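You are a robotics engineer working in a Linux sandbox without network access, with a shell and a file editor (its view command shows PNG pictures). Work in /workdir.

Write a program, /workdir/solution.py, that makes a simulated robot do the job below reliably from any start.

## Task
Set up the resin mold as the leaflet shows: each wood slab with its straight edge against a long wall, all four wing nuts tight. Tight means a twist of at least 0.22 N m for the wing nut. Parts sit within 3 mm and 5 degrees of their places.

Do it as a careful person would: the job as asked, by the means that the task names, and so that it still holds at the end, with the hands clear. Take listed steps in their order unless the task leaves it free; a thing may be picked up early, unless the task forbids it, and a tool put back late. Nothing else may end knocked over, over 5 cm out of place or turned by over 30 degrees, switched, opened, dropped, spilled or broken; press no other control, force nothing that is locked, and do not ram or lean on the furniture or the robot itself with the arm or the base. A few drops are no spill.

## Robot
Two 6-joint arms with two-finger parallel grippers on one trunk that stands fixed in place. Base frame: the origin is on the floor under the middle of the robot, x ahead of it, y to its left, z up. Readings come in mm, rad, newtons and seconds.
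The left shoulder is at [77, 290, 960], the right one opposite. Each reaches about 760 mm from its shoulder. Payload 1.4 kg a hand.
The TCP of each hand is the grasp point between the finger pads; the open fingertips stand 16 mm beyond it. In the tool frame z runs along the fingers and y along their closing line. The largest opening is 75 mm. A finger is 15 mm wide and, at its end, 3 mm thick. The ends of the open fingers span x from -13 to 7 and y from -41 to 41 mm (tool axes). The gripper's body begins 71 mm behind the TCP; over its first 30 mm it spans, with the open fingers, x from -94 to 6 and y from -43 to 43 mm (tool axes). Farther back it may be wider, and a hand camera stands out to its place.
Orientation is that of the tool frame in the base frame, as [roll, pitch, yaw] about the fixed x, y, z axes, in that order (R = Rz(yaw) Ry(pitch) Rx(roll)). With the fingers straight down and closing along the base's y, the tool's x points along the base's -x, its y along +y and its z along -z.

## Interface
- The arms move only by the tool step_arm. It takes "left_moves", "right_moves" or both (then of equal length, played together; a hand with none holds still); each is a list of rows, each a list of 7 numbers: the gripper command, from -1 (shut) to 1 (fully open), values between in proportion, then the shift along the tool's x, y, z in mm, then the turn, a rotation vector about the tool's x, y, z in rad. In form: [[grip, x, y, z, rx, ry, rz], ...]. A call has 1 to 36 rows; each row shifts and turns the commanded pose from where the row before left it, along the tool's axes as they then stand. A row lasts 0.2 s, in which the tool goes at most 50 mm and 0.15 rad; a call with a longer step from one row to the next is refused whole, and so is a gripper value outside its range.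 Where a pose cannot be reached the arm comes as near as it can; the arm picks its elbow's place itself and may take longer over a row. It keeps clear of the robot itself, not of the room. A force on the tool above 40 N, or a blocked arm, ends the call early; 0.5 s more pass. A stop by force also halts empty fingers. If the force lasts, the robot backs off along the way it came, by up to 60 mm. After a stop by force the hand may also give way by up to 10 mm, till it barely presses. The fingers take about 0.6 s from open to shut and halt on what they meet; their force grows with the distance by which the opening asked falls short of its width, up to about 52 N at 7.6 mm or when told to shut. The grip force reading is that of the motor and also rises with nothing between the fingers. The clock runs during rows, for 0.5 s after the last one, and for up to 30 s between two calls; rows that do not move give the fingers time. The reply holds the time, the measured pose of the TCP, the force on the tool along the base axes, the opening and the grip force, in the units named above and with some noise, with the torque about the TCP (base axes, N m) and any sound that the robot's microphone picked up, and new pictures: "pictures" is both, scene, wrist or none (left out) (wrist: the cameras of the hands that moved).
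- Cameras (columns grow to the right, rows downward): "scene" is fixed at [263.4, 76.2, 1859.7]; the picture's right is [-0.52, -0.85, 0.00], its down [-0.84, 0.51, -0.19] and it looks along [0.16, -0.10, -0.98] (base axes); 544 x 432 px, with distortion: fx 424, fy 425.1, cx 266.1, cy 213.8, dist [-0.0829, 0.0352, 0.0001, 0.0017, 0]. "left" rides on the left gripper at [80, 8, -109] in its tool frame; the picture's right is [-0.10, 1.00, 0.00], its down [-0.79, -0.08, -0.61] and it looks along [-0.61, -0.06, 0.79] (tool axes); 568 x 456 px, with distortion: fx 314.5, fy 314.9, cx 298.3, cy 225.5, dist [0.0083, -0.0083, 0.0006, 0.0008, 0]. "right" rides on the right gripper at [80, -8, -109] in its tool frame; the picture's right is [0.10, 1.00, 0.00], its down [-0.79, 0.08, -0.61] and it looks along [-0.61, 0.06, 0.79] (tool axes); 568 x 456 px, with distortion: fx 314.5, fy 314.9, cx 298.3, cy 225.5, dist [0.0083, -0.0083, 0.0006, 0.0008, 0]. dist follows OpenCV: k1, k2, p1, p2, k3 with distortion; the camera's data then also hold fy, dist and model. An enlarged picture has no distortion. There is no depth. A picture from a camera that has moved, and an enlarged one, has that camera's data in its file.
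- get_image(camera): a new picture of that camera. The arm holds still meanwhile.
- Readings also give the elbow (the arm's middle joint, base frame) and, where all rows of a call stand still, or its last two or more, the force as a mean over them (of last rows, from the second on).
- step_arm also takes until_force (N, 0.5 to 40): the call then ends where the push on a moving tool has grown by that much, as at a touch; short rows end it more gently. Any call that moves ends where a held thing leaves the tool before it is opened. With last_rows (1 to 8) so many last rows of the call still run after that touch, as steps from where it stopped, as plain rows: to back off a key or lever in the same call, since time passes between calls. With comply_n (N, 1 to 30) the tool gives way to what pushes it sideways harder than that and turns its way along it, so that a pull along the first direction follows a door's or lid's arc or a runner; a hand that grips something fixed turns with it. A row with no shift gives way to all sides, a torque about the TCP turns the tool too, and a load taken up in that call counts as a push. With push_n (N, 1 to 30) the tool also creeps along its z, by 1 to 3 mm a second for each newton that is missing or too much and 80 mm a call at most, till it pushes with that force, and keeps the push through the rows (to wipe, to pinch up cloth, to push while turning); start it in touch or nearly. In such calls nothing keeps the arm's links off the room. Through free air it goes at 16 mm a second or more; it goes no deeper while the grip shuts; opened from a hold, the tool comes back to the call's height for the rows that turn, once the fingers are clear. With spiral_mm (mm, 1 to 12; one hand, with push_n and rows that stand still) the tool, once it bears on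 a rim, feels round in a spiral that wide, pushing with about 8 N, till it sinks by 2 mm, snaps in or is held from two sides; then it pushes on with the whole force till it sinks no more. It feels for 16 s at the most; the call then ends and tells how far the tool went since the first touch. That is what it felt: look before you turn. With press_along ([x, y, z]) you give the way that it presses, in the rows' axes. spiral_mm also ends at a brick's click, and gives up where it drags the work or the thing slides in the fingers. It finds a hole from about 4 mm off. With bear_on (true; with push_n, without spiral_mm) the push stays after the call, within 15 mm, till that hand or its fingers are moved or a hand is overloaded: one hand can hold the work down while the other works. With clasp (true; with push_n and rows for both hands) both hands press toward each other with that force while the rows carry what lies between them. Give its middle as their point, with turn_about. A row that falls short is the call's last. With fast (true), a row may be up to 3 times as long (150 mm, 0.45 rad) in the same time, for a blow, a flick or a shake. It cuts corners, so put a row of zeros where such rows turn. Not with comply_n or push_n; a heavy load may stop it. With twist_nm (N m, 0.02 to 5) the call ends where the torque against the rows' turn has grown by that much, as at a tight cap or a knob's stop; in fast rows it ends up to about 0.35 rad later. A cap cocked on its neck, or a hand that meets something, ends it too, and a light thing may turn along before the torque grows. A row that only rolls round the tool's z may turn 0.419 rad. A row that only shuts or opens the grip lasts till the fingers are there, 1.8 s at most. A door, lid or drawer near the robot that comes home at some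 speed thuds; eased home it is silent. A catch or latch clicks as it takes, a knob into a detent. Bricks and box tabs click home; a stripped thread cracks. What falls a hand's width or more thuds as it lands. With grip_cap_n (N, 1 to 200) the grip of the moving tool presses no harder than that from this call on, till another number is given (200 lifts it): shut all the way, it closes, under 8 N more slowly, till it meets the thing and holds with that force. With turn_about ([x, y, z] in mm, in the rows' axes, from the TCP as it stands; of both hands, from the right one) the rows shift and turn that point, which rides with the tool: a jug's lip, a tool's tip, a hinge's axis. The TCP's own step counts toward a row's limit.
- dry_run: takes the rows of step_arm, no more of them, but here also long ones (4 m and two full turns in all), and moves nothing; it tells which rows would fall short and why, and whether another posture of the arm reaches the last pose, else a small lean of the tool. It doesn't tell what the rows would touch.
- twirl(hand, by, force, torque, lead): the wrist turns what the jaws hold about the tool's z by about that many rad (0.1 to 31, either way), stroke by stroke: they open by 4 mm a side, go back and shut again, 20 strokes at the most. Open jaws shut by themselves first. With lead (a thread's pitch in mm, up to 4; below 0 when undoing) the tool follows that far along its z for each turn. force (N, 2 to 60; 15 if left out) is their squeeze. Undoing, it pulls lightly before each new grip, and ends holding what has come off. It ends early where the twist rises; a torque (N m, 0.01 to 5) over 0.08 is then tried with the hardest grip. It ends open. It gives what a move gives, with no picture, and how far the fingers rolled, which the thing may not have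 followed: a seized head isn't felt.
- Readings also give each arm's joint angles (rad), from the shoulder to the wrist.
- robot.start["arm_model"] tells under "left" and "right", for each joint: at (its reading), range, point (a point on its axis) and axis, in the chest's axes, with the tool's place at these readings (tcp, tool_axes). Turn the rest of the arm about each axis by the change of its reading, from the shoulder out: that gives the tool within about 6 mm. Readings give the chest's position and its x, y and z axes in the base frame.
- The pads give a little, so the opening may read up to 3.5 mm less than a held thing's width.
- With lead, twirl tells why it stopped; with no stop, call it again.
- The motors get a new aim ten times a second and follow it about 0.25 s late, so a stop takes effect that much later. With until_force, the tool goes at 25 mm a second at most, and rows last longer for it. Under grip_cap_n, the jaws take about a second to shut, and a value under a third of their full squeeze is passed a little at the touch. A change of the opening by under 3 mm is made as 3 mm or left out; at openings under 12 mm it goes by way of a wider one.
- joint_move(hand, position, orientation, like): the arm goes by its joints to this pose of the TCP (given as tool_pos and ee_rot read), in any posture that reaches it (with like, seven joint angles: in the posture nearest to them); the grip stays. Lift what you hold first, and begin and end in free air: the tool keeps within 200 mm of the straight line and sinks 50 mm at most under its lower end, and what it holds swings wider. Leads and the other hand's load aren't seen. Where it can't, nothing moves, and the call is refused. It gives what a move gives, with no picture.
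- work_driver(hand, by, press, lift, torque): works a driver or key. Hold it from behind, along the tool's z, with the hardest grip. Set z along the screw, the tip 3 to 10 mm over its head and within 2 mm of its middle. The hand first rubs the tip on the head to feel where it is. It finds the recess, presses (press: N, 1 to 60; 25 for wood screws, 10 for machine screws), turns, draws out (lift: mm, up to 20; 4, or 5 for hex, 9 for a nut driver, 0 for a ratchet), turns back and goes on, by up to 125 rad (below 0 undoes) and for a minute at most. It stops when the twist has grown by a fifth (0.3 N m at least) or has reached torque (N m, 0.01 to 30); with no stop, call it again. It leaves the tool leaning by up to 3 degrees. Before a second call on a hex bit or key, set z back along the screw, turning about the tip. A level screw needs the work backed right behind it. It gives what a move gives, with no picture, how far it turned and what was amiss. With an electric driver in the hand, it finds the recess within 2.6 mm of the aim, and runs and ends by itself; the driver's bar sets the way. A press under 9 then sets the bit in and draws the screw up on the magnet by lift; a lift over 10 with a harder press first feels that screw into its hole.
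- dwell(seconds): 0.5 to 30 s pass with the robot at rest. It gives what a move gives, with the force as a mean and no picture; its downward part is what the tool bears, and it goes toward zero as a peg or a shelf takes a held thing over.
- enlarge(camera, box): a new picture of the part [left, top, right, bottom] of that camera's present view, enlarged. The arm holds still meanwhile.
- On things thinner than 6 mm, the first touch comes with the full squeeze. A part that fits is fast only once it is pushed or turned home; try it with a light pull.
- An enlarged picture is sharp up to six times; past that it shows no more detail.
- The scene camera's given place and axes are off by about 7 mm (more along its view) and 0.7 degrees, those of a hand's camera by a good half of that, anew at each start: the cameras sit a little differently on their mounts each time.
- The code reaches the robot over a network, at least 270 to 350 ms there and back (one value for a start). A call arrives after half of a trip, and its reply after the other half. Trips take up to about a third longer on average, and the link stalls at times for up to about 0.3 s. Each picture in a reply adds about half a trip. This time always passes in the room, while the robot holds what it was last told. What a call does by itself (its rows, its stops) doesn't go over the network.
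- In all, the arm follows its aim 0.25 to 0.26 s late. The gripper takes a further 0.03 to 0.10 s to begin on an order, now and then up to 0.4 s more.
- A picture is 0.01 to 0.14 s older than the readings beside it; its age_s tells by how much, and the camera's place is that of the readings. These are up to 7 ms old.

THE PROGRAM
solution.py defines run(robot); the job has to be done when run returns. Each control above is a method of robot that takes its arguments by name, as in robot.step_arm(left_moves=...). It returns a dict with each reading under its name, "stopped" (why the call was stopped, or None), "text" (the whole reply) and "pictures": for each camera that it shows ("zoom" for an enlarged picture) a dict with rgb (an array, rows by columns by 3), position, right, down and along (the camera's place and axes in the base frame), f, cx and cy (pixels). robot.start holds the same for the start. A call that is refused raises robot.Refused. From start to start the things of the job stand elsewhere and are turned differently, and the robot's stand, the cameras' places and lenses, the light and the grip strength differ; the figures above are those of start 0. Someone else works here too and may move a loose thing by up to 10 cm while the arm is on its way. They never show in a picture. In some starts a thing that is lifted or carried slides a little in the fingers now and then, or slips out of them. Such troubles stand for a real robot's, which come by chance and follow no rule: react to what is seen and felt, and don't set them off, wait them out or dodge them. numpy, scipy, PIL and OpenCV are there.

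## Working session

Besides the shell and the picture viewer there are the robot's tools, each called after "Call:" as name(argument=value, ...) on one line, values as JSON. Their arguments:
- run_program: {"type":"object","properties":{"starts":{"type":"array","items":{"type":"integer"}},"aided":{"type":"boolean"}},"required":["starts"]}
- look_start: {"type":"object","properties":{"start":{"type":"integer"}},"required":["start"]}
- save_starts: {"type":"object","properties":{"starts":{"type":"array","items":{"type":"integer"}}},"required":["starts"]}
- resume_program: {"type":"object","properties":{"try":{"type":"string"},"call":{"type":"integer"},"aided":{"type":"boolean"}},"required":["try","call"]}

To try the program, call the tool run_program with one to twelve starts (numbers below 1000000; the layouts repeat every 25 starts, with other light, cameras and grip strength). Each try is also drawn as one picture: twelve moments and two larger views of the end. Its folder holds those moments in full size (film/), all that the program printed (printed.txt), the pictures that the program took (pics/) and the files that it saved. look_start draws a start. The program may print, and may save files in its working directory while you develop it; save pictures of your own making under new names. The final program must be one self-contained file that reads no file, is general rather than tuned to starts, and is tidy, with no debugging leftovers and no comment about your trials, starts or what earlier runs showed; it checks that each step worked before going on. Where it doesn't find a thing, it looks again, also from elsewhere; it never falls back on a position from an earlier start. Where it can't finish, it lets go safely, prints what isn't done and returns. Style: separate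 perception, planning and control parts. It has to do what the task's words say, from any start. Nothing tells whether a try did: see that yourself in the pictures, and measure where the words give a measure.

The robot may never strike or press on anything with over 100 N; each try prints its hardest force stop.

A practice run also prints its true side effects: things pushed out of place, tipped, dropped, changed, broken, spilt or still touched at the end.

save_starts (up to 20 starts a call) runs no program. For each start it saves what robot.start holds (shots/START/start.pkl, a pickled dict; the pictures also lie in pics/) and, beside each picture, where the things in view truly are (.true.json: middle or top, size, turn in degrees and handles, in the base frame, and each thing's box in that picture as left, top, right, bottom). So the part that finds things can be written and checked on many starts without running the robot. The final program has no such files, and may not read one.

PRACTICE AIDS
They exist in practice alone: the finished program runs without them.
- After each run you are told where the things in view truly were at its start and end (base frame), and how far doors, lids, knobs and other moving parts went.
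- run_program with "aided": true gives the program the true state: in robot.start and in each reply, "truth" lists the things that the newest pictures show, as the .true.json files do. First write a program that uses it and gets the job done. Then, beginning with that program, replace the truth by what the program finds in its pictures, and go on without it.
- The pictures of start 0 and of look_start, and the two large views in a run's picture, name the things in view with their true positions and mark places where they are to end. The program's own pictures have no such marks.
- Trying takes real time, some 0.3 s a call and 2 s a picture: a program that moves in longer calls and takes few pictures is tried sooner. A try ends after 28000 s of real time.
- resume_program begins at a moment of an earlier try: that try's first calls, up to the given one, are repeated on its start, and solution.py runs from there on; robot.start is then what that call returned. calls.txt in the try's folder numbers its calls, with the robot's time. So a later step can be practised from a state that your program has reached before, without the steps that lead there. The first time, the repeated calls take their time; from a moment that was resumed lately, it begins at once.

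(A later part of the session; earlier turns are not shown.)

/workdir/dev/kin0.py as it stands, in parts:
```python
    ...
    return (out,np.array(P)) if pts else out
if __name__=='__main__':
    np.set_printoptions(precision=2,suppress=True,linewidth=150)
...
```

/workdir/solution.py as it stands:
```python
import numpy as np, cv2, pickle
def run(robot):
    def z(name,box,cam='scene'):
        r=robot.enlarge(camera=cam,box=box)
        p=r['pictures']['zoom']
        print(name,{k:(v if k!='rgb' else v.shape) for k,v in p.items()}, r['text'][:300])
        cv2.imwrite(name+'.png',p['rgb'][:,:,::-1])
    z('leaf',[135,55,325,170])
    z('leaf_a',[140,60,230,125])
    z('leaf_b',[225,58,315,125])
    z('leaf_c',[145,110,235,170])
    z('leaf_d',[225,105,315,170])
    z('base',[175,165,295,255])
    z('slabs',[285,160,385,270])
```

```bash
cd /workdir; cat > dev/lib0.py <<'E'
import numpy as np, cv2, pickle, time
from scipy.spatial.transform import Rotation as Ro
np.set_printoptions(precision=2,suppress=True,linewidth=160)
DOWN=np.diag([-1.,1,-1])
def rot(v): return cv2.Rodrigues(np.asarray(v,float))[0]
def rvec(R): return Ro.from_matrix(R).as_rotvec()
def Rx(a): return rot([a,0,0])
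def Ry(a): return rot([0,a,0])
def Rz(a): return rot([0,0,a])
def pose(R,p):
    T=np.eye(4);T[:3,:3]=R;T[:3,3]=p;return T
inv=np.linalg.inv
SIDE={'left':1,'right':-1}
def ik(hand,T):
    s=SIDE[hand];R=T[:3,:3];c=T[:3,3]-R@[44,0,166.3]-[60,300*s,960]
    a=np.arctan2(c[1],c[0]);M=Rz(-a)@R@DOWN
    w=np.arcsin(-M[1,2]);pit=np.arctan2(M[0,2],M[2,2]);r=np.arctan2(M[1,0],M[1,1])
    psi=pit+np.pi
    u=np.hypot(c[0],c[1])-20-74*np.sin(psi);v=c[2]-74*np.cos(psi)
    d=np.hypot(u,v);L1,L2=264,252.24
    ce=np.clip((d*d-L1*L1-L2*L2)/(2*L1*L2),-1,1);e=np.arccos(ce)
    q2=np.arctan2(u,v)-np.arctan2(L2*np.sin(e),L1+L2*np.cos(e));q4=e+np.arctan2(60,245)
    return np.array([-s*a,q2,0,q4,psi-q2-q4,np.pi/2+s*w,s*r]),d
def tool(hand,p,tilt=0,roll=0):
    s=SIDE[hand];a=np.arctan2(p[1]-300*s,p[0]-60)
    return pose(Rz(a)@Ry(-np.radians(tilt))@Rz(np.radians(roll))@DOWN,p)
class Arm:
    def __init__(s,robot,hand):
        s.r=robot;s.h=hand;s.last=robot.start;s.cmd=s.meas();s.g=1.;s.log=[]
    def meas(s):
        return pose(Ro.from_euler('xyz',s.last[s.h+'_ee_rot']).as_matrix(),s.last[s.h+'_tool_pos'])
    def rows(s,A,B,step=30,ang=0.12):
        D=inv(A)@B;w=rvec(D[:3,:3]);n=max(1,int(np.ceil(max(np.linalg.norm(D[:3,3])/step,np.linalg.norm(w)/ang))))
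        out=[]
        for i in range(n):
            d=rot(w*i/n).T@D[:3,3]/n
            out.append([s.g,*map(float,d),*map(float,w/n)])
        return out
    def send(s,rows,**k):
        k.setdefault('pictures','none')
        for i in range(0,len(rows),36):
            s.last=s.r.step_arm(**{s.h+'_moves':rows[i:i+36]},**k)
            if s.last['stopped']: print('STOP',s.last['stopped']);break
        return s.last
    def go(s,T,step=30,ang=0.12,**k):
        r=s.send(s.rows(s.cmd,T,step,ang),**k);s.cmd=T.copy();return r
    def rep(s,tag=''):
        M=s.meas();L=s.last
        print(tag,'t%.1f'%L['clock'],'p',M[:3,3],'err',M[:3,3]-s.cmd[:3,3],np.degrees(rvec(M[:3,:3]@s.cmd[:3,:3].T)),'F',L[s.h+'_wrist_force'],'T',L[s.h+'_ft_torque'],'w',L[s.h+'_grip_width'],L[s.h+'_finger_force'])
E
cat > dev/e1.py <<'E'
def run(robot):
    L=Arm(robot,'left');R=Arm(robot,'right')
    print(ik('left',L.meas()),robot.start['left_joint angles']);print(ik('right',R.meas()),robot.start['right_joint angles'])
    R.go(tool('right',[300,-450,960]));R.rep()
    for i in range(3):
        L.go(L.cmd);L.rep('zero')
    print(L.last['text'])
    L.go(tool('left',[450,100,900],20));L.rep('mv')
    for i in range(3):
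        L.go(L.cmd);L.rep('zero')
    for d in ([1,0,0],)*6+([-1,0,0],)*8+([0,1,0],)*6+([0,-1,0],)*8+([0,0,1],)*6+([0,0,-1],)*8:
        T=L.cmd.copy();T[:3,3]+=d;L.go(T);L.rep(str(d))
    L.last=robot.dwell(seconds=2);L.rep('dwell')
    T=tool('left',[652,60,810],0)
    print(robot.dry_run(left_moves=L.rows(L.cmd,T,1000,3))['text'])
    # push test on base
    L.g=-1
    L.go(tool('left',[520,175,800],15));L.rep()
    L.go(tool('left',[520,175,775],15));L.rep()
    r=L.go(tool('left',[520,175,735],15),until_force=8);L.rep('touch');print(r['text'])
    L.cmd=L.meas()
    L.go(L.cmd);L.rep('zero')
    L.go(L.cmd);L.rep('zero')
    robot.get_image(camera='left')
E
cat dev/lib0.py dev/e1.py > solution.py
python3 - <<'E'
import json
for s in [8]:
  for t in json.load(open(f'/workdir/shots/{s}/pics/000_scene.true.json'))['things']: print(t['name'],t['centre'])
E
```

```text
long mold wall [492.0, 198.0, 753.0]
short mold wall [434.0, -3.0, 753.0]
walnut slab [542.0, -198.0, 749.0]
clamp bar [549.0, 318.0, 749.0]
long mold wall [564.0, 262.0, 753.0]
short mold wall [394.0, -123.0, 753.0]
maple slab [575.0, -292.0, 749.0]
clamp bar [544.0, 446.0, 749.0]
wing nut [530.0, -460.0, 750.0]
wing nut [633.0, -379.0, 750.0]
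wing nut [600.0, -444.0, 750.0]
wing nut [766.0, -436.0, 750.0]
```

```bash
cd /workdir; python3 - <<'E'
s=open('dev/e1.py').read()
i=s.index('    # push test')
s=s[:i]+'''    L.g=-1
    L.go(tool('left',[535,60,850],15));L.rep()
    L.go(tool('left',[535,60,795],15));L.rep()
    robot.get_image(camera='left')
    r=L.go(tool('left',[535,60,735],15),until_force=8);L.rep('touch');print(r['text'])
    L.cmd=L.meas()
    L.go(L.cmd);L.rep('zero')
    L.go(L.cmd);L.rep('zero')
    T=L.cmd.copy();T[2,3]+=15;L.go(T);L.rep('up')
    T=L.cmd.copy();T[0,3]-=65;r=L.go(T,step=5,until_force=25,pictures='both');L.rep('pull');print(r['text'])
'''
open('dev/e1.py','w').write(s)
E
cat dev/lib0.py dev/e1.py > solution.py
```

```text
(no output)
```

Call:
run_program(starts=[0], aided=true)

```text
start 0: the program ran to its end; ended at 72 s after 60 calls; force stops 0; side effects: river base is still touched; picture: runs/004_start0/film.png
truly, at the start (base frame, mm): long mold wall middle [564.0, 175.0, 753.0], turned 1.0 degrees; short mold wall middle [365.0, 108.0, 753.0], turned 4.0 degrees; walnut slab middle [578.0, -194.0, 749.0], turned -5.0 degrees; clamp bar middle [507.0, 347.0, 749.0], turned 84.0 degrees; long mold wall middle [618.0, 266.0, 753.0], turned 1.0 degrees; short mold wall middle [414.0, -144.0, 753.0], turned -11.0 degrees; maple slab middle [502.0, -312.0, 749.0], turned -2.0 degrees; clamp bar middle [569.0, 426.0, 749.0], turned -103.0 degrees; wing nut middle [392.0, -433.0, 750.0], turned -129.0 degrees; wing nut middle [446.0, -442.0, 750.0], turned 84.0 degrees; wing nut middle [490.0, -385.0, 750.0], turned 96.0 degrees; wing nut middle [709.0, -273.0, 750.0], turned 104.0 degrees; mold base middle [570.0, 0.0, 772.0], turned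 -90.0 degrees
truly, at the end (base frame, mm): long mold wall middle [564.0, 175.0, 753.0], turned 1.0 degrees; short mold wall middle [365.0, 108.0, 753.0], turned 4.0 degrees; walnut slab middle [578.0, -194.0, 749.0], turned -5.0 degrees; clamp bar middle [507.0, 347.0, 749.0], turned 84.0 degrees; long mold wall middle [618.0, 266.0, 753.0], turned 1.0 degrees; short mold wall middle [414.0, -144.0, 753.0], turned -11.0 degrees; maple slab middle [502.0, -312.0, 749.0], turned -2.0 degrees; clamp bar middle [569.0, 426.0, 749.0], turned -103.0 degrees; wing nut middle [392.0, -433.0, 750.0], turned -129.0 degrees; wing nut middle [446.0, -442.0, 750.0], turned 84.0 degrees; wing nut middle [490.0, -385.0, 750.0], turned 96.0 degrees; wing nut middle [709.0, -273.0, 750.0], turned 104.0 degrees; mold base middle [566.0, 1.0, 772.0], turned -89.0 degrees; mold leaflet middle [815.0, -5.0, 873.0], turned -92.0 degrees
-0.02] w 0.0 36.6
STOP stopped in row 2 (left hand): the force on the tool changed by as much as was asked; the commanded pose now lies on the row's line, as far along as the tool got
touch t64.8 p [535.9  56.7 775.1] err [ 0.9 -3.3 40.1] [-0.27 -0.46 -0.22] F [-0.8, 0.1, 0.1] T [0.01, 0.0, -0.04] w 0.0 35.9
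clock: 64.8
left_tool_pos: [535.9, 56.7, 775.1]
left_ee_rot: [-3.141, 0.271, 2.67]
left_wrist_force: [-0.8, 0.1, 0.1]
left_ft_torque: [0.01, 0.0, -0.04]
left_grip_width: 0.0
left_finger_force: 35.9
left_joint angles: [0.473, 1.178, 0.0, 0.801, 0.89, 1.571, 0.002]
left_elbow: [295.1, 180.0, 1060.9]
right_tool_pos: [300.2, -449.0, 962.1]
right_ee_rot: [-3.14, 0.004, 2.581]
right_wrist_force: [-0.4, -0.1, -0.7]
right_ft_torque: [-0.01, 0.01, 0.02]
right_grip_width: 74.9
right_finger_force: 0.0
right_joint angles: [-0.555, 0.206, 0.0, 1.669, 1.264, 1.573, 0.005]
right_elbow: [123.1, -339.1, 1218.0]
left joints allow a turn about the tool's z of: [2.094, -2.094]
chest position: [0.0, -0.0, 960.0]
chest axes: [[1.0, 0.0, 0.0], [0.0, 1.0, 0.0], [0.0, 0.0, 1.0]]
stopped in row 2 (left hand): the force on the tool changed by as much as was asked; the commanded pose now lies on the row's line, as far along as the tool got
zero t65.9 p [535.9  56.6 775. ] err [ 0.  -0.1 -0.1] [0. 0. 0.] F [-0.9, 0.0, 0.4] T [0.03, -0.01, -0.02] w 0.0 35.8
zero t66.9 p [535.9  56.7 775. ] err [ 0.   0.  -0.1] [0. 0. 0.] F [-0.7, 0.0, -1.1] T [-0.01, 0.02, 0.01] w 0.0 36.2
up t68.0 p [532.2  58.1 776.7] err [ -3.7   1.4 -13.4] [ 0.43  0.81 -0.11] F [-1.7, -0.4, -1.5] T [-0.03, -0.01, -0.03] w 0.0 36.2
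pull t71.4 p [497.4  50.6 792.6] err [26.5 -6.1  2.5] [-1.93 -5.38  0.47] F [5.4, -0.5, 1.9] T [0.02, 0.03, -0.04] w 0.0 36.0
clock: 71.4
left_tool_pos: [497.4, 50.6, 792.6]
left_ee_rot: [3.129, 0.37, 2.674]
left_wrist_force: [5.4, -0.5, 1.9]
left_ft_torque: [0.02, 0.03, -0.04]
left_grip_width: 0.0
left_finger_force: 36.0
left_joint angles: [0.524, 0.883, 0.0, 1.312, 0.578, 1.604, 0.052]
left_elbow: [253.9, 188.0, 1128.2]
right_tool_pos: [300.1, -449.1, 962.1]
right_ee_rot: [-3.14, 0.004, 2.581]
right_wrist_force: [0.5, 0.2, -0.2]
right_ft_torque: [-0.02, 0.02, -0.01]
right_grip_width: 74.9
right_finger_force: 0.1
right_joint angles: [-0.555, 0.206, 0.0, 1.669, 1.264, 1.573, 0.005]
right_elbow: [123.1, -339.1, 1218.0]
left joints allow a turn about the tool's z of: [2.094, -1.92]
chest position: [0.0, -0.0, 960.0]
chest axes: [[1.0, 0.0, -0.0001], [0.0, 1.0, 0.0], [0.0001, 0.0, 1.0]]
```

```bash
cd /workdir; grep -v '^left_\|^right_\|^chest' runs/004_start0/printed.txt | head -66 | cut -c1-170; ls runs/004_start0/pics
```

```text
(array([0.52, 0.24, 0.  , 1.45, 1.45, 1.58, 0.52]), np.float64(425.3632998828222)) [0.52, 0.239, 0.0, 1.445, 1.452, 1.578, 0.518]
(array([0.53, 0.26, 0.  , 1.42, 1.47, 1.57, 0.53]), np.float64(428.66321458885443)) [0.529, 0.258, 0.0, 1.422, 1.473, 1.567, 0.525]
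 t2.9 p [ 298.9 -447.6  961.6] err [-1.1  2.4  1.6] [-0.08  0.05  0.  ] F [-0.7, 1.6, -0.2] T [0.01, 0.02, -0.01] w 74.9 0.0
zero t4.0 p [ 306.6  134.9 1007.6] err [0.1 0.1 0. ] [0. 0. 0.] F [-0.1, -0.5, -1.8] T [-0.01, 0.01, -0.01] w 74.9 0.0
zero t5.0 p [ 306.6  134.9 1007.6] err [0.1 0.1 0. ] [0. 0. 0.] F [0.1, 0.0, 0.2] T [-0.02, -0.01, 0.02] w 74.9 0.0
zero t6.1 p [ 306.6  134.9 1007.6] err [0.1 0.1 0. ] [0. 0. 0.] F [0.3, -0.4, 0.2] T [0.0, 0.02, -0.02] w 74.9 0.1
clock: 6.1
left joints allow a turn about the tool's z of: [2.618, -1.571]
mv t8.3 p [448.4  99.9 902.2] err [-1.6 -0.1  2.2] [0.3  0.17 0.14] F [-1.7, 1.1, -0.1] T [0.0, 0.05, 0.02] w 74.9 0.0
zero t9.4 p [448.5  99.9 902.4] err [-1.5 -0.1  2.4] [0.3  0.17 0.14] F [-1.2, 0.9, -0.6] T [-0.02, 0.04, 0.0] w 74.9 0.0
zero t10.4 p [448.5  99.9 902.4] err [-1.5 -0.1  2.4] [0.3  0.17 0.14] F [-1.9, 0.8, -0.6] T [0.05, 0.01, 0.02] w 74.9 0.1
zero t11.4 p [448.6  99.8 902.4] err [-1.4 -0.2  2.4] [0.3  0.17 0.14] F [-1.1, 0.8, -0.5] T [0.02, 0.02, 0.0] w 74.9 0.1
[1, 0, 0] t12.5 p [448.7  99.8 902.4] err [-2.3 -0.2  2.4] [0.25 0.07 0.14] F [-0.6, 0.4, 0.7] T [-0.01, 0.01, -0.01] w 74.9 0.0
[1, 0, 0] t13.5 p [449.9 100.4 902.5] err [-2.1  0.4  2.5] [ 0.27 -0.13  0.18] F [0.0, 1.5, 0.0] T [0.01, 0.03, 0.01] w 74.9 0.0
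[1, 0, 0] t14.6 p [450.3 101.4 901.2] err [-2.7  1.4  1.2] [0.35 0.02 0.18] F [-1.2, 0.5, 0.1] T [-0.01, 0.01, 0.02] w 74.9 0.1
[1, 0, 0] t15.6 p [451.8 100.9 901.2] err [-2.2  0.9  1.2] [ 0.32 -0.03  0.18] F [-2.1, 0.8, -0.1] T [0.04, 0.01, 0.0] w 74.9 0.0
[1, 0, 0] t16.7 p [453.2 101.  902.2] err [-1.8  1.   2.2] [ 0.22 -0.24  0.18] F [-1.0, 0.4, -1.3] T [0.0, -0.03, 0.02] w 74.9 0.0
[1, 0, 0] t17.7 p [454.6 101.7 902.2] err [-1.4  1.7  2.2] [ 0.19 -0.29  0.18] F [-1.6, 1.6, -0.1] T [-0.01, 0.01, 0.03] w 74.9 0.1
[-1, 0, 0] t18.8 p [454.5 101.5 902.3] err [-0.5  1.5  2.3] [ 0.19 -0.29  0.18] F [-0.8, 1.2, -0.6] T [-0.01, 0.0, -0.01] w 74.9 0.0
[-1, 0, 0] t19.8 p [454.2 100.9 902.6] err [0.2 0.9 2.6] [ 0.19 -0.29  0.07] F [-1.5, 1.1, 0.3] T [0.04, 0.01, 0.03] w 74.9 0.1
[-1, 0, 0] t20.9 p [454.  100.1 902.7] err [1.  0.1 2.7] [ 0.14 -0.39 -0.05] F [-0.2, 0.3, 0.2] T [0.02, 0.0, 0.0] w 74.9 0.0
[-1, 0, 0] t21.9 p [453.1 100.8 901.3] err [1.1 0.8 1.3] [ 0.22 -0.24  0.07] F [0.3, -0.1, -0.7] T [0.03, 0.01, 0.01] w 74.9 0.1
[-1, 0, 0] t22.9 p [451.8 101.5 899.9] err [ 0.8  1.5 -0.1] [0.35 0.02 0.07] F [0.5, -0.8, 0.2] T [0.01, 0.01, -0.02] w 74.9 0.2
[-1, 0, 0] t24.0 p [451.2 101.2 899.5] err [ 1.2  1.2 -0.5] [ 0.35  0.14 -0.07] F [0.9, -0.3, 0.7] T [0.0, 0.03, 0.01] w 74.9 0.0
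[-1, 0, 0] t25.0 p [450.  101.6 898.2] err [ 1.   1.6 -1.8] [ 0.51  0.32 -0.05] F [0.5, -1.1, 0.5] T [0.03, 0.03, 0.01] w 74.9 0.0
[-1, 0, 0] t26.1 p [448.3 102.3 896. ] err [ 0.3  2.3 -4. ] [ 0.59  0.6  -0.07] F [0.5, -0.8, 1.2] T [0.01, 0.01, -0.01] w 74.9 0.1
[0, 1, 0] t27.1 p [448.7 102.3 895.7] err [ 0.7  1.3 -4.3] [ 0.58  0.48 -0.05] F [1.3, -0.4, -0.5] T [0.02, 0.02, 0.0] w 74.9 0.1
[0, 1, 0] t28.2 p [448.8 102.8 895.8] err [ 0.8  0.8 -4.2] [ 0.58  0.48 -0.05] F [0.9, -0.6, 0.2] T [0.01, -0.01, -0.02] w 74.9 0.0
[0, 1, 0] t29.2 p [447.9 103.9 895.2] err [-0.1  0.9 -4.8] [0.64 0.58 0.07] F [0.6, -0.3, 1.3] T [-0.01, 0.02, 0.01] w 74.9 0.0
[0, 1, 0] t30.3 p [447.7 104.3 895.5] err [-0.3  0.3 -4.5] [0.64 0.58 0.07] F [1.0, -1.7, 0.1] T [0.01, 0.0, 0.05] w 74.9 0.0
[0, 1, 0] t31.3 p [448.  104.9 896. ] err [ 0.  -0.1 -4. ] [0.64 0.58 0.18] F [0.4, -0.9, 1.2] T [0.01, -0.01, 0.02] w 74.9 0.0
[0, 1, 0] t32.4 p [447.1 105.7 896.4] err [-0.9 -0.3 -3.6] [0.64 0.58 0.18] F [1.3, -1.9, 0.4] T [0.03, -0.01, 0.03] w 74.9 0.0
[0, -1, 0] t33.4 p [447.  105.5 896.3] err [-1.   0.5 -3.7] [0.64 0.58 0.07] F [1.1, -0.9, -0.6] T [0.05, 0.03, 0.0] w 74.9 0.1
[0, -1, 0] t34.5 p [446.8 105.2 896.2] err [-1.2  1.2 -3.8] [0.69 0.68 0.06] F [-1.1, 1.1, -0.4] T [0.03, -0.01, 0.0] w 74.9 0.0
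[0, -1, 0] t35.5 p [446.2 104.3 896.2] err [-1.8  1.3 -3.8] [ 0.59  0.6  -0.07] F [0.3, 0.7, -0.4] T [0.05, 0.01, 0.02] w 74.9 0.2
[0, -1, 0] t36.5 p [446.3 104.4 896.3] err [-1.7  2.4 -3.7] [ 0.59  0.6  -0.07] F [0.6, 0.8, -0.3] T [0.0, -0.01, 0.01] w 74.9 0.0
[0, -1, 0] t37.6 p [446.8 103.6 897. ] err [-1.2  2.6 -3. ] [ 0.54  0.5  -0.07] F [-0.2, -0.7, -1.7] T [0.01, 0.02, -0.02] w 74.9 0.1
[0, -1, 0] t38.6 p [447.2 102.  898.1] err [-0.8  2.  -1.9] [ 0.48  0.27 -0.16] F [-0.8, 0.6, -0.8] T [0.03, 0.01, 0.01] w 74.9 0.1
[0, -1, 0] t39.7 p [447.2 101.9 898.1] err [-0.8  2.9 -1.9] [ 0.48  0.27 -0.16] F [-0.9, 0.6, -0.4] T [0.02, 0.03, -0.02] w 74.9 0.1
[0, -1, 0] t40.7 p [446.6 100.3 897.9] err [-1.4  2.3 -2.1] [ 0.38  0.32 -0.2 ] F [-1.6, 0.9, -0.3] T [0.02, -0.02, 0.0] w 74.9 0.0
[0, 0, 1] t41.8 p [447.   99.1 899.1] err [-1.   1.1 -1.9] [ 0.25  0.07 -0.2 ] F [-0.9, -0.7, 0.7] T [0.02, 0.0, 0.01] w 74.9 0.1
[0, 0, 1] t42.8 p [447.   99.3 899.3] err [-1.   1.3 -2.7] [ 0.31  0.17 -0.14] F [-1.2, -0.2, 0.2] T [0.0, -0.03, 0.02] w 74.9 0.2
[0, 0, 1] t43.9 p [447.9  98.9 901.2] err [-0.1  0.9 -1.8] [ 0.28  0.12 -0.14] F [-0.7, 1.0, -0.6] T [-0.03, 0.0, 0.03] w 74.9 0.1
[0, 0, 1] t44.9 p [447.6  99.  901.4] err [-0.4  1.  -2.6] [ 0.28  0.12 -0.14] F [-1.1, -0.1, -1.4] T [-0.01, -0.02, 0.02] w 74.9 0.1
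[0, 0, 1] t46.0 p [447.7  99.  901.4] err [-0.3  1.  -3.6] [ 0.28  0.12 -0.14] F [-0.5, -0.3, 0.1] T [0.02, -0.05, 0.01] w 74.9 0.0
[0, 0, 1] t47.0 p [447.1  99.2 902. ] err [-0.9  1.2 -4. ] [ 0.31  0.17 -0.2 ] F [-0.5, -0.8, 0.5] T [-0.01, -0.02, -0.02] w 74.9 0.0
[0, 0, -1] t48.0 p [447.2  99.1 902. ] err [-0.8  1.1 -3. ] [ 0.31  0.17 -0.2 ] F [-0.6, -0.2, -0.1] T [0.01, -0.03, -0.01] w 74.9 0.1
[0, 0, -1] t49.1 p [447.4  98.9 902.2] err [-0.6  0.9 -1.8] [ 0.31  0.17 -0.2 ] F [0.8, 0.9, -0.7] T [-0.01, -0.02, -0.04] w 74.9 0.1
[0, 0, -1] t50.1 p [447.5  98.9 902.3] err [-0.5  0.9 -0.7] [ 0.25  0.07 -0.2 ] F [0.3, -1.2, 0.3] T [0.0, 0.01, -0.03] w 74.9 0.1
[0, 0, -1] t51.2 p [447.4  98.8 902.2] err [-0.6  0.8  0.2] [ 0.31  0.17 -0.2 ] F [0.1, 0.5, 0.4] T [-0.01, 0.01, -0.03] w 74.9 0.1
[0, 0, -1] t52.2 p [448.2  99.1 902. ] err [0.2 1.1 1. ] [ 0.25  0.07 -0.09] F [0.8, 1.1, 0.3] T [-0.01, 0.0, -0.03] w 74.9 0.1
[0, 0, -1] t53.3 p [448.4  99.4 901.2] err [0.4 1.4 1.2] [ 0.23  0.02 -0.09] F [0.3, -0.3, -0.2] T [-0.02, 0.02, 0.02] w 74.9 0.0
[0, 0, -1] t54.3 p [448.4  98.3 900.5] err [0.4 0.3 1.5] [ 0.12 -0.19 -0.2 ] F [-0.4, -0.9, 0.5] T [0.01, -0.02, 0.0] w 74.9 0.2
[0, 0, -1] t55.4 p [448.8  98.7 900.5] err [0.8 0.7 2.5] [ 0.12 -0.19 -0.09] F [-0.3, -0.5, 0.1] T [0.03, 0.03, 0.0] w 74.9 0.0
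dwell t58.2 p [448.7  98.7 900.3] err [0.7 0.7 2.3] [ 0.12 -0.19 -0.09] F [0.9, -0.8, 0.4] T [0.01, -0.03, -0.03] w 74.9 0.0
left hand would fall short: row 1 (row 1: the arm can't take that pose from this posture; short by 131.0 mm and 0.209 rad; no clear posture reaches the last pose from her
 t60.2 p [536.7  56.3 855.1] err [ 1.7 -3.7  5.1] [-0.53 -0.97 -0.28] F [-0.6, 1.1, -0.4] T [0.03, 0.03, 0.01] w 0.0 36.3
 t61.5 p [534.9  57.9 794.1] err [-0.1 -2.1 -0.9] [ 0.13  0.05 -0.19] F [2.1, -1.1, -0.5] T [0.04, 0.02, -0.02] w 0.0 36.6
STOP stopped in row 2 (left hand): the force on the tool changed by as much as was asked; the commanded pose now lies on the row's line, as far along as the tool got
touch t64.8 p [535.9  56.7 775.1] err [ 0.9 -3.3 40.1] [-0.27 -0.46 -0.22] F [-0.8, 0.1, 0.1] T [0.01, 0.0, -0.04] w 0.0 35.9
clock: 64.8
left joints allow a turn about the tool's z of: [2.094, -2.094]
stopped in row 2 (left hand): the force on the tool changed by as much as was asked; the commanded pose now lies on the row's line, as far along as the tool got
zero t65.9 p [535.9  56.6 775. ] err [ 0.  -0.1 -0.1] [0. 0. 0.] F [-0.9, 0.0, 0.4] T [0.03, -0.01, -0.02] w 0.0 35.8
zero t66.9 p [535.9  56.7 775. ] err [ 0.   0.  -0.1] [0. 0. 0.] F [-0.7, 0.0, -1.1] T [-0.01, 0.02, 0.01] w 0.0 36.2
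up t68.0 p [532.2  58.1 776.7] err [ -3.7   1.4 -13.4] [ 0.43  0.81 -0.11] F [-1.7, -0.4, -1.5] T [-0.03, -0.01, -0.03] w 0.0 36.2
000_left.json
000_left.png
000_right.json
000_right.png
000_scene.json
000_scene.png
066_left.json
066_left.png
072_left.json
072_left.png
072_scene.json
072_scene.png
```

```bash
cd /workdir; cat > dev/mon.py <<'E'
import sys,cv2,numpy as np
# mon.py out cols scale files...
out,cols,sc=sys.argv[1],int(sys.argv[2]),float(sys.argv[3])
ims=[]
for f in sys.argv[4:]:
    im=cv2.imread(f); im=cv2.resize(im,None,fx=sc,fy=sc,interpolation=cv2.INTER_AREA if sc<1 else cv2.INTER_CUBIC)
    cv2.putText(im,f.split('/')[-1][:-4],(4,14),0,0.45,(0,255,255),1); ims.append(im)
H=max(i.shape[0] for i in ims);W=max(i.shape[1] for i in ims)
ims=[np.pad(i,((0,H-i.shape[0]),(0,W-i.shape[1]),(0,0))) for i in ims]
while len(ims)%cols: ims.append(np.zeros((H,W,3),np.uint8))
cv2.imwrite('/workdir/view/'+out+'.png',np.vstack([np.hstack(ims[i:i+cols]) for i in range(0,len(ims),cols)]))
E
python3 dev/mon.py a 3 1 runs/004_start0/pics/{066_left,072_left,072_scene}.png; grep "fall short" runs/004_start0/printed.txt
```

```text
left hand would fall short: row 1 (row 1: the arm can't take that pose from this posture; short by 131.0 mm and 0.209 rad; no clear posture reaches the last pose from here)
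```

View /workdir/view/a.png

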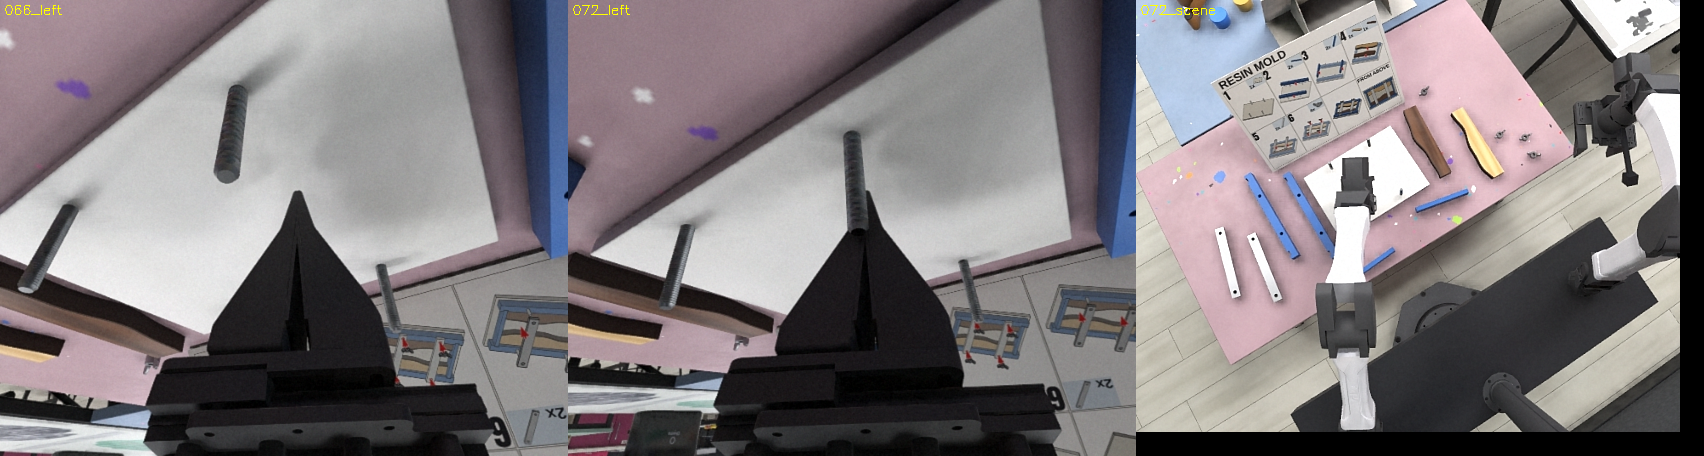

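```bash
cd /workdir; cat >> dev/lib0.py <<'E'
def proj(p,X):
    X=np.asarray(X,float)-p['position'];c=X@np.array([p['right'],p['down'],p['along']]).T
    return c[...,:2]/c[...,2:]*p['f']+[p['cx'],p['cy']]
def zoom_at(robot,cam,pic,X,k):
    u,v=proj(pic,X);H,W=pic['rgb'].shape[:2];w,h=W/k,H/k
    l=int(np.clip(u-w/2,0,W-w));t=int(np.clip(v-h/2,0,H-h))
    return robot.enlarge(camera=cam,box=[l,t,int(l+w),int(t+h)])['pictures']['zoom']
E
cat > dev/e2.py <<'E'
def run(robot):
    L=Arm(robot,'left');R=Arm(robot,'right');D={}
    def keep(n,p,A=None):
        D[n]=dict(p);cv2.imwrite(n+'.png',p['rgb'][:,:,::-1])
        if A: D[n]['tool']=A.meas();D[n]['q']=A.last[A.h+'_joint angles'];D[n]['w']=A.last[A.h+'_grip_width']
    def shot(A,n):
        A.last=robot.get_image(camera=A.h) if False else A.last
        p=robot.get_image(camera=A.h)['pictures'][A.h];keep(n,p,A);return p
    sc=robot.start['pictures']['scene']
    for n,X in dict(s_L1a=[390,198,760],s_L1b=[590,198,760],s_base1=[500,60,760],s_base2=[640,60,760],s_base3=[500,-60,760],s_base4=[640,-60,760],s_bar=[549,380,750],s_S=[434,-3,760]).items():
        keep(n,zoom_at(robot,'scene',sc,X,6))
    keep('s_base',zoom_at(robot,'scene',sc,[570,0,750],4))
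    keep('s_slabs',zoom_at(robot,'scene',sc,[560,-245,750],4.5))
    keep('s_walls',zoom_at(robot,'scene',sc,[530,230,750],3.5))
    L.go(tool('left',[450,200,880],10));p=shot(L,'l_wall');keep('l_wall_z1',zoom_at(robot,'left',p,[380,198,766],4),L);keep('l_wall_z2',zoom_at(robot,'left',p,[432,198,766],5),L)
    L.go(tool('left',[480,380,880],30,0));L.go(tool('left',[500,380,820],45,0));p=shot(L,'l_bar');keep('l_bar_z',zoom_at(robot,'left',p,[544,446,750],2),L)
    L.go(tool('left',[480,380,900],20,0))
    R.go(tool('right',[500,-450,900],15));R.go(tool('right',[520,-455,810],15));p=shot(R,'r_nut');keep('r_nut_z',zoom_at(robot,'right',p,[530,-460,750],3),R)
    R.go(tool('right',[540,-430,820],35));p=shot(R,'r_nut2');keep('r_nut2_z',zoom_at(robot,'right',p,[633,-379,750],4),R);keep('r_nut2_z2',zoom_at(robot,'right',p,[600,-444,750],4),R)
    R.go(tool('right',[450,-300,900],15));R.go(tool('right',[470,-20,900],15));p=shot(R,'r_base')
    R.go(tool('right',[440,-80,830],25));p=shot(R,'r_base2');keep('r_stud',zoom_at(robot,'right',p,[488,-60,780],2.5),R)
    R.go(tool('right',[440,-80,900],15))
    p=shot(R,'r_open')
    keep('r_tipA',robot.enlarge(camera='right',box=[160,160,255,236])['pictures']['zoom'],R)
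    keep('r_tipB',robot.enlarge(camera='right',box=[330,170,425,246])['pictures']['zoom'],R)
    R.g=-1;R.send([[-1,0,0,0,0,0,0]]);p=shot(R,'r_shut')
    keep('r_tipC',robot.enlarge(camera='right',box=[250,170,345,246])['pictures']['zoom'],R)
    pickle.dump(D,open('D.pkl','wb'))
E
cat dev/lib0.py dev/e2.py > solution.py
```

```text
(no output)
```

Call:
run_program(starts=[8], aided=true)

```text
start 8: the program ran to its end; ended at 39 s after 41 calls; force stops 0; side effects: none; picture: runs/005_start8/film.png
truly, at the start (base frame, mm): long mold wall middle [492.0, 198.0, 753.0], turned -1.0 degrees; short mold wall middle [434.0, -3.0, 753.0], turned 179.0 degrees; walnut slab middle [542.0, -198.0, 749.0], turned 1.0 degrees; clamp bar middle [549.0, 318.0, 749.0], turned -91.0 degrees; long mold wall middle [564.0, 262.0, 753.0], turned -5.0 degrees; short mold wall middle [394.0, -123.0, 753.0], turned -2.0 degrees; maple slab middle [575.0, -292.0, 749.0], turned 8.0 degrees; clamp bar middle [544.0, 446.0, 749.0], turned 18.0 degrees; wing nut middle [530.0, -460.0, 750.0], turned 112.0 degrees; wing nut middle [633.0, -379.0, 750.0], turned 16.0 degrees; wing nut middle [600.0, -444.0, 750.0], turned 93.0 degrees; wing nut middle [766.0, -436.0, 750.0], turned -67.0 degrees
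truly, at the end (base frame, mm): long mold wall middle [492.0, 198.0, 753.0], turned -1.0 degrees; short mold wall middle [434.0, -3.0, 753.0], turned 179.0 degrees; walnut slab middle [542.0, -198.0, 749.0], turned 1.0 degrees; clamp bar middle [549.0, 318.0, 749.0], turned -91.0 degrees; long mold wall middle [564.0, 262.0, 753.0], turned -5.0 degrees; short mold wall middle [394.0, -123.0, 753.0], turned -2.0 degrees; maple slab middle [575.0, -292.0, 749.0], turned 8.0 degrees; clamp bar middle [544.0, 446.0, 749.0], turned 18.0 degrees; wing nut middle [530.0, -460.0, 750.0], turned 112.0 degrees; wing nut middle [633.0, -379.0, 750.0], turned 16.0 degrees; wing nut middle [600.0, -444.0, 750.0], turned 93.0 degrees; wing nut middle [766.0, -436.0, 750.0], turned -67.0 degrees; mold base middle [570.0, 0.0, 772.0], turned -90.0 degrees; mold leaflet middle [804.0, 0.0, 873.0], turned -91.0 degrees
```

```bash
cd /workdir; python3 dev/mon.py a 3 1 runs/005_start8/{s_walls,s_L1a,s_L1b,l_wall,l_wall_z1,l_bar_z,r_nut_z,r_nut2_z,r_nut2_z2}.png;python3 dev/mon.py b 3 1 runs/005_start8/{r_base,r_stud,r_open,r_tipA,r_tipB,r_tipC}.png
```

```text
(no output)
```

View /workdir/view/a.png

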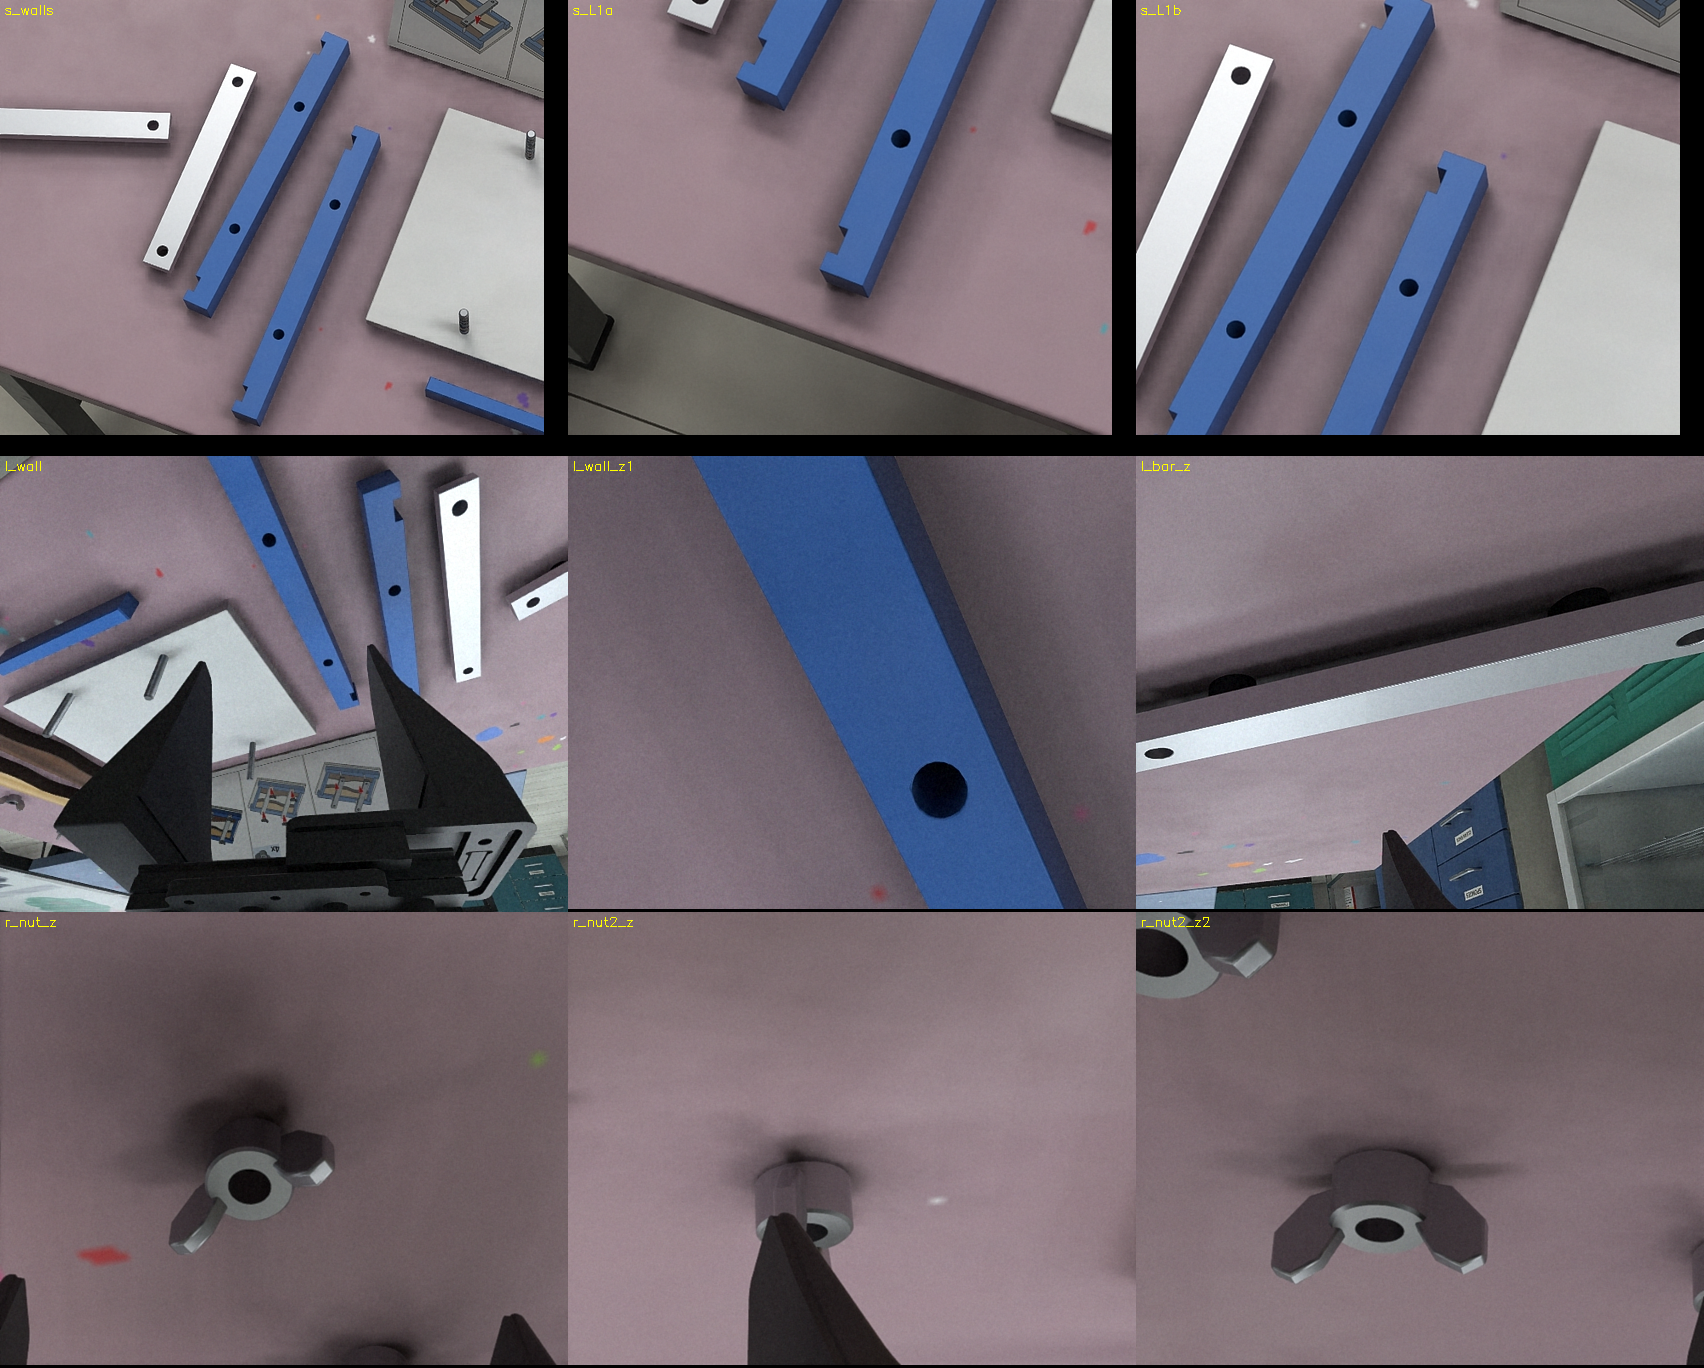

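View /workdir/view/b.png

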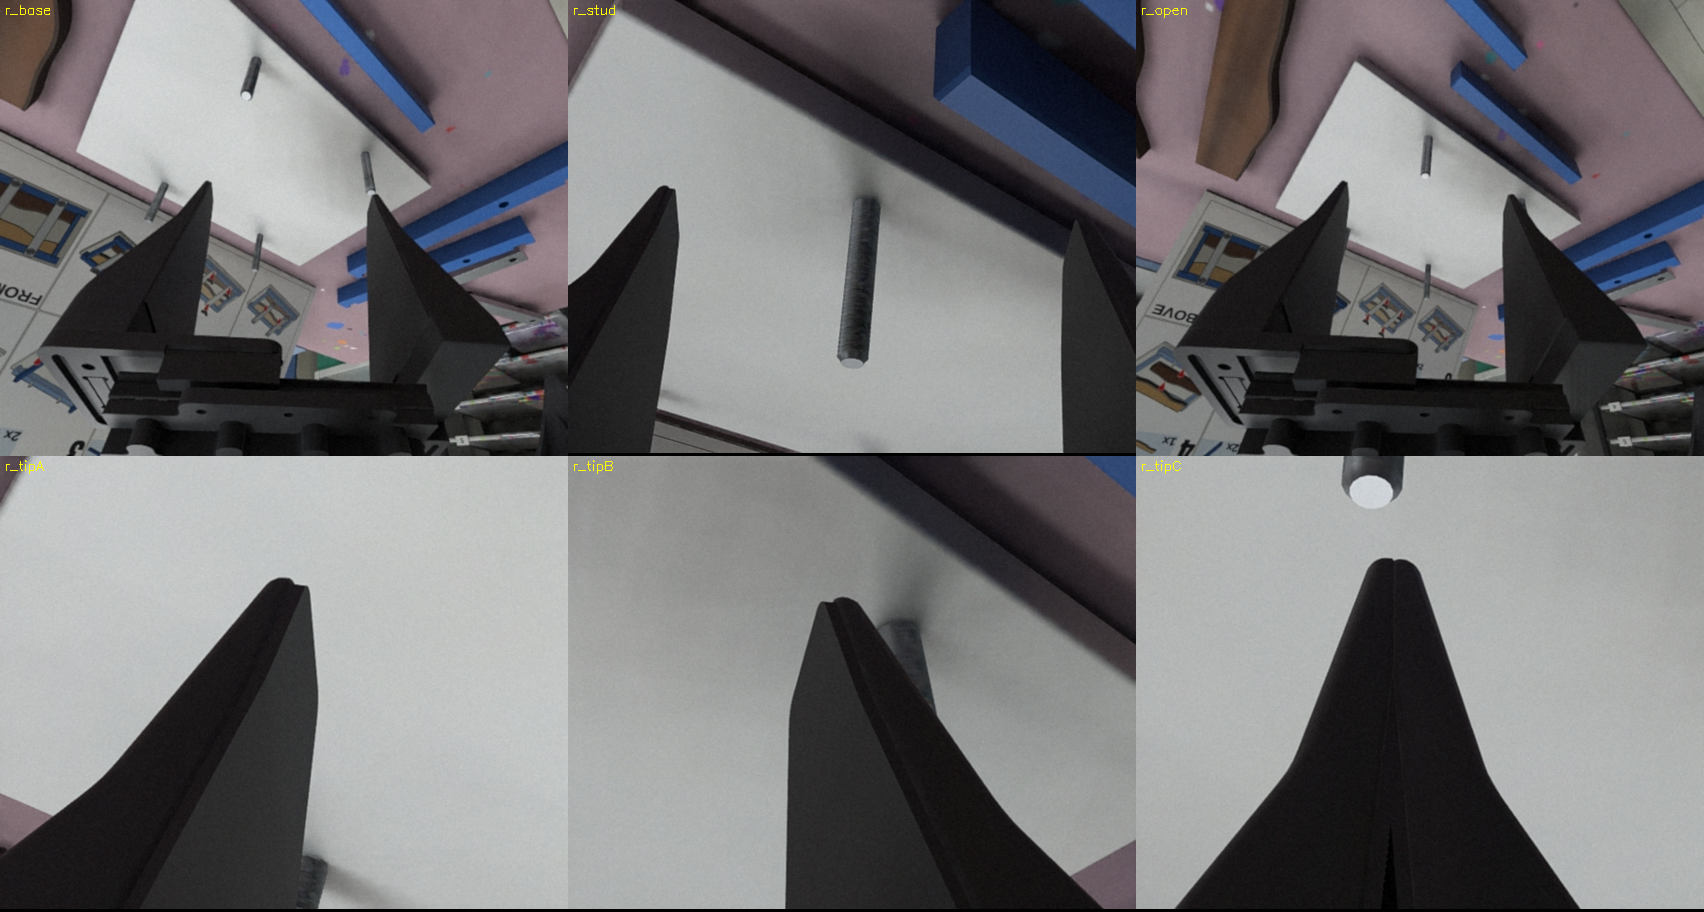

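```bash
cd /workdir; cat > dev/meas0.py <<'E'
import sys;sys.path.insert(0,'dev')
from lib0 import *
D=pickle.load(open('runs/005_start8/D.pkl','rb'))
def ortho(p,c,yaw,z,w,h,res=0.25):
    a=np.arange(-w/2,w/2,res)+res/2;b=np.arange(-h/2,h/2,res)+res/2
    A,B=np.meshgrid(a,b);R=Rz(np.radians(yaw))
    X=np.stack([A,-B,0*A],-1)@R.T+[c[0],c[1],z]
    uv=proj(p,X).astype(np.float32)
    im=cv2.remap(p['rgb'][:,:,::-1],uv[...,0],uv[...,1],cv2.INTER_CUBIC)
    for t in range(-int(w/20)*10,int(w/2),10):
        u=int((t+w/2)/res);cv2.line(im,(u,0),(u,8),(0,255,255),1)
        if t%20==0: cv2.putText(im,str(t),(u-10,20),0,.35,(0,255,255),1)
    for t in range(-int(h/20)*10,int(h/2),10):
        u=int((-t+h/2)/res);cv2.line(im,(0,u),(8,u),(0,255,255),1);cv2.putText(im,str(t),(10,u+4),0,.35,(0,255,255),1)
    return im
if __name__=='__main__':
    ims=[ortho(D['s_walls'],(492,198),-1,766,320,70),ortho(D['s_walls'],(549,318),-1,758,320,60),ortho(D['s_slabs'],(542,-198),1,758,320,90),ortho(D['s_slabs'],(575,-292),8,758,320,90)]
    cv2.imwrite('view/a.png',np.vstack(ims))
    cv2.imwrite('view/b.png',ortho(D['s_base'],(570,0),-90,752,320,240,.3))
E
python3 dev/meas0.py
```

```text
(no output)
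```

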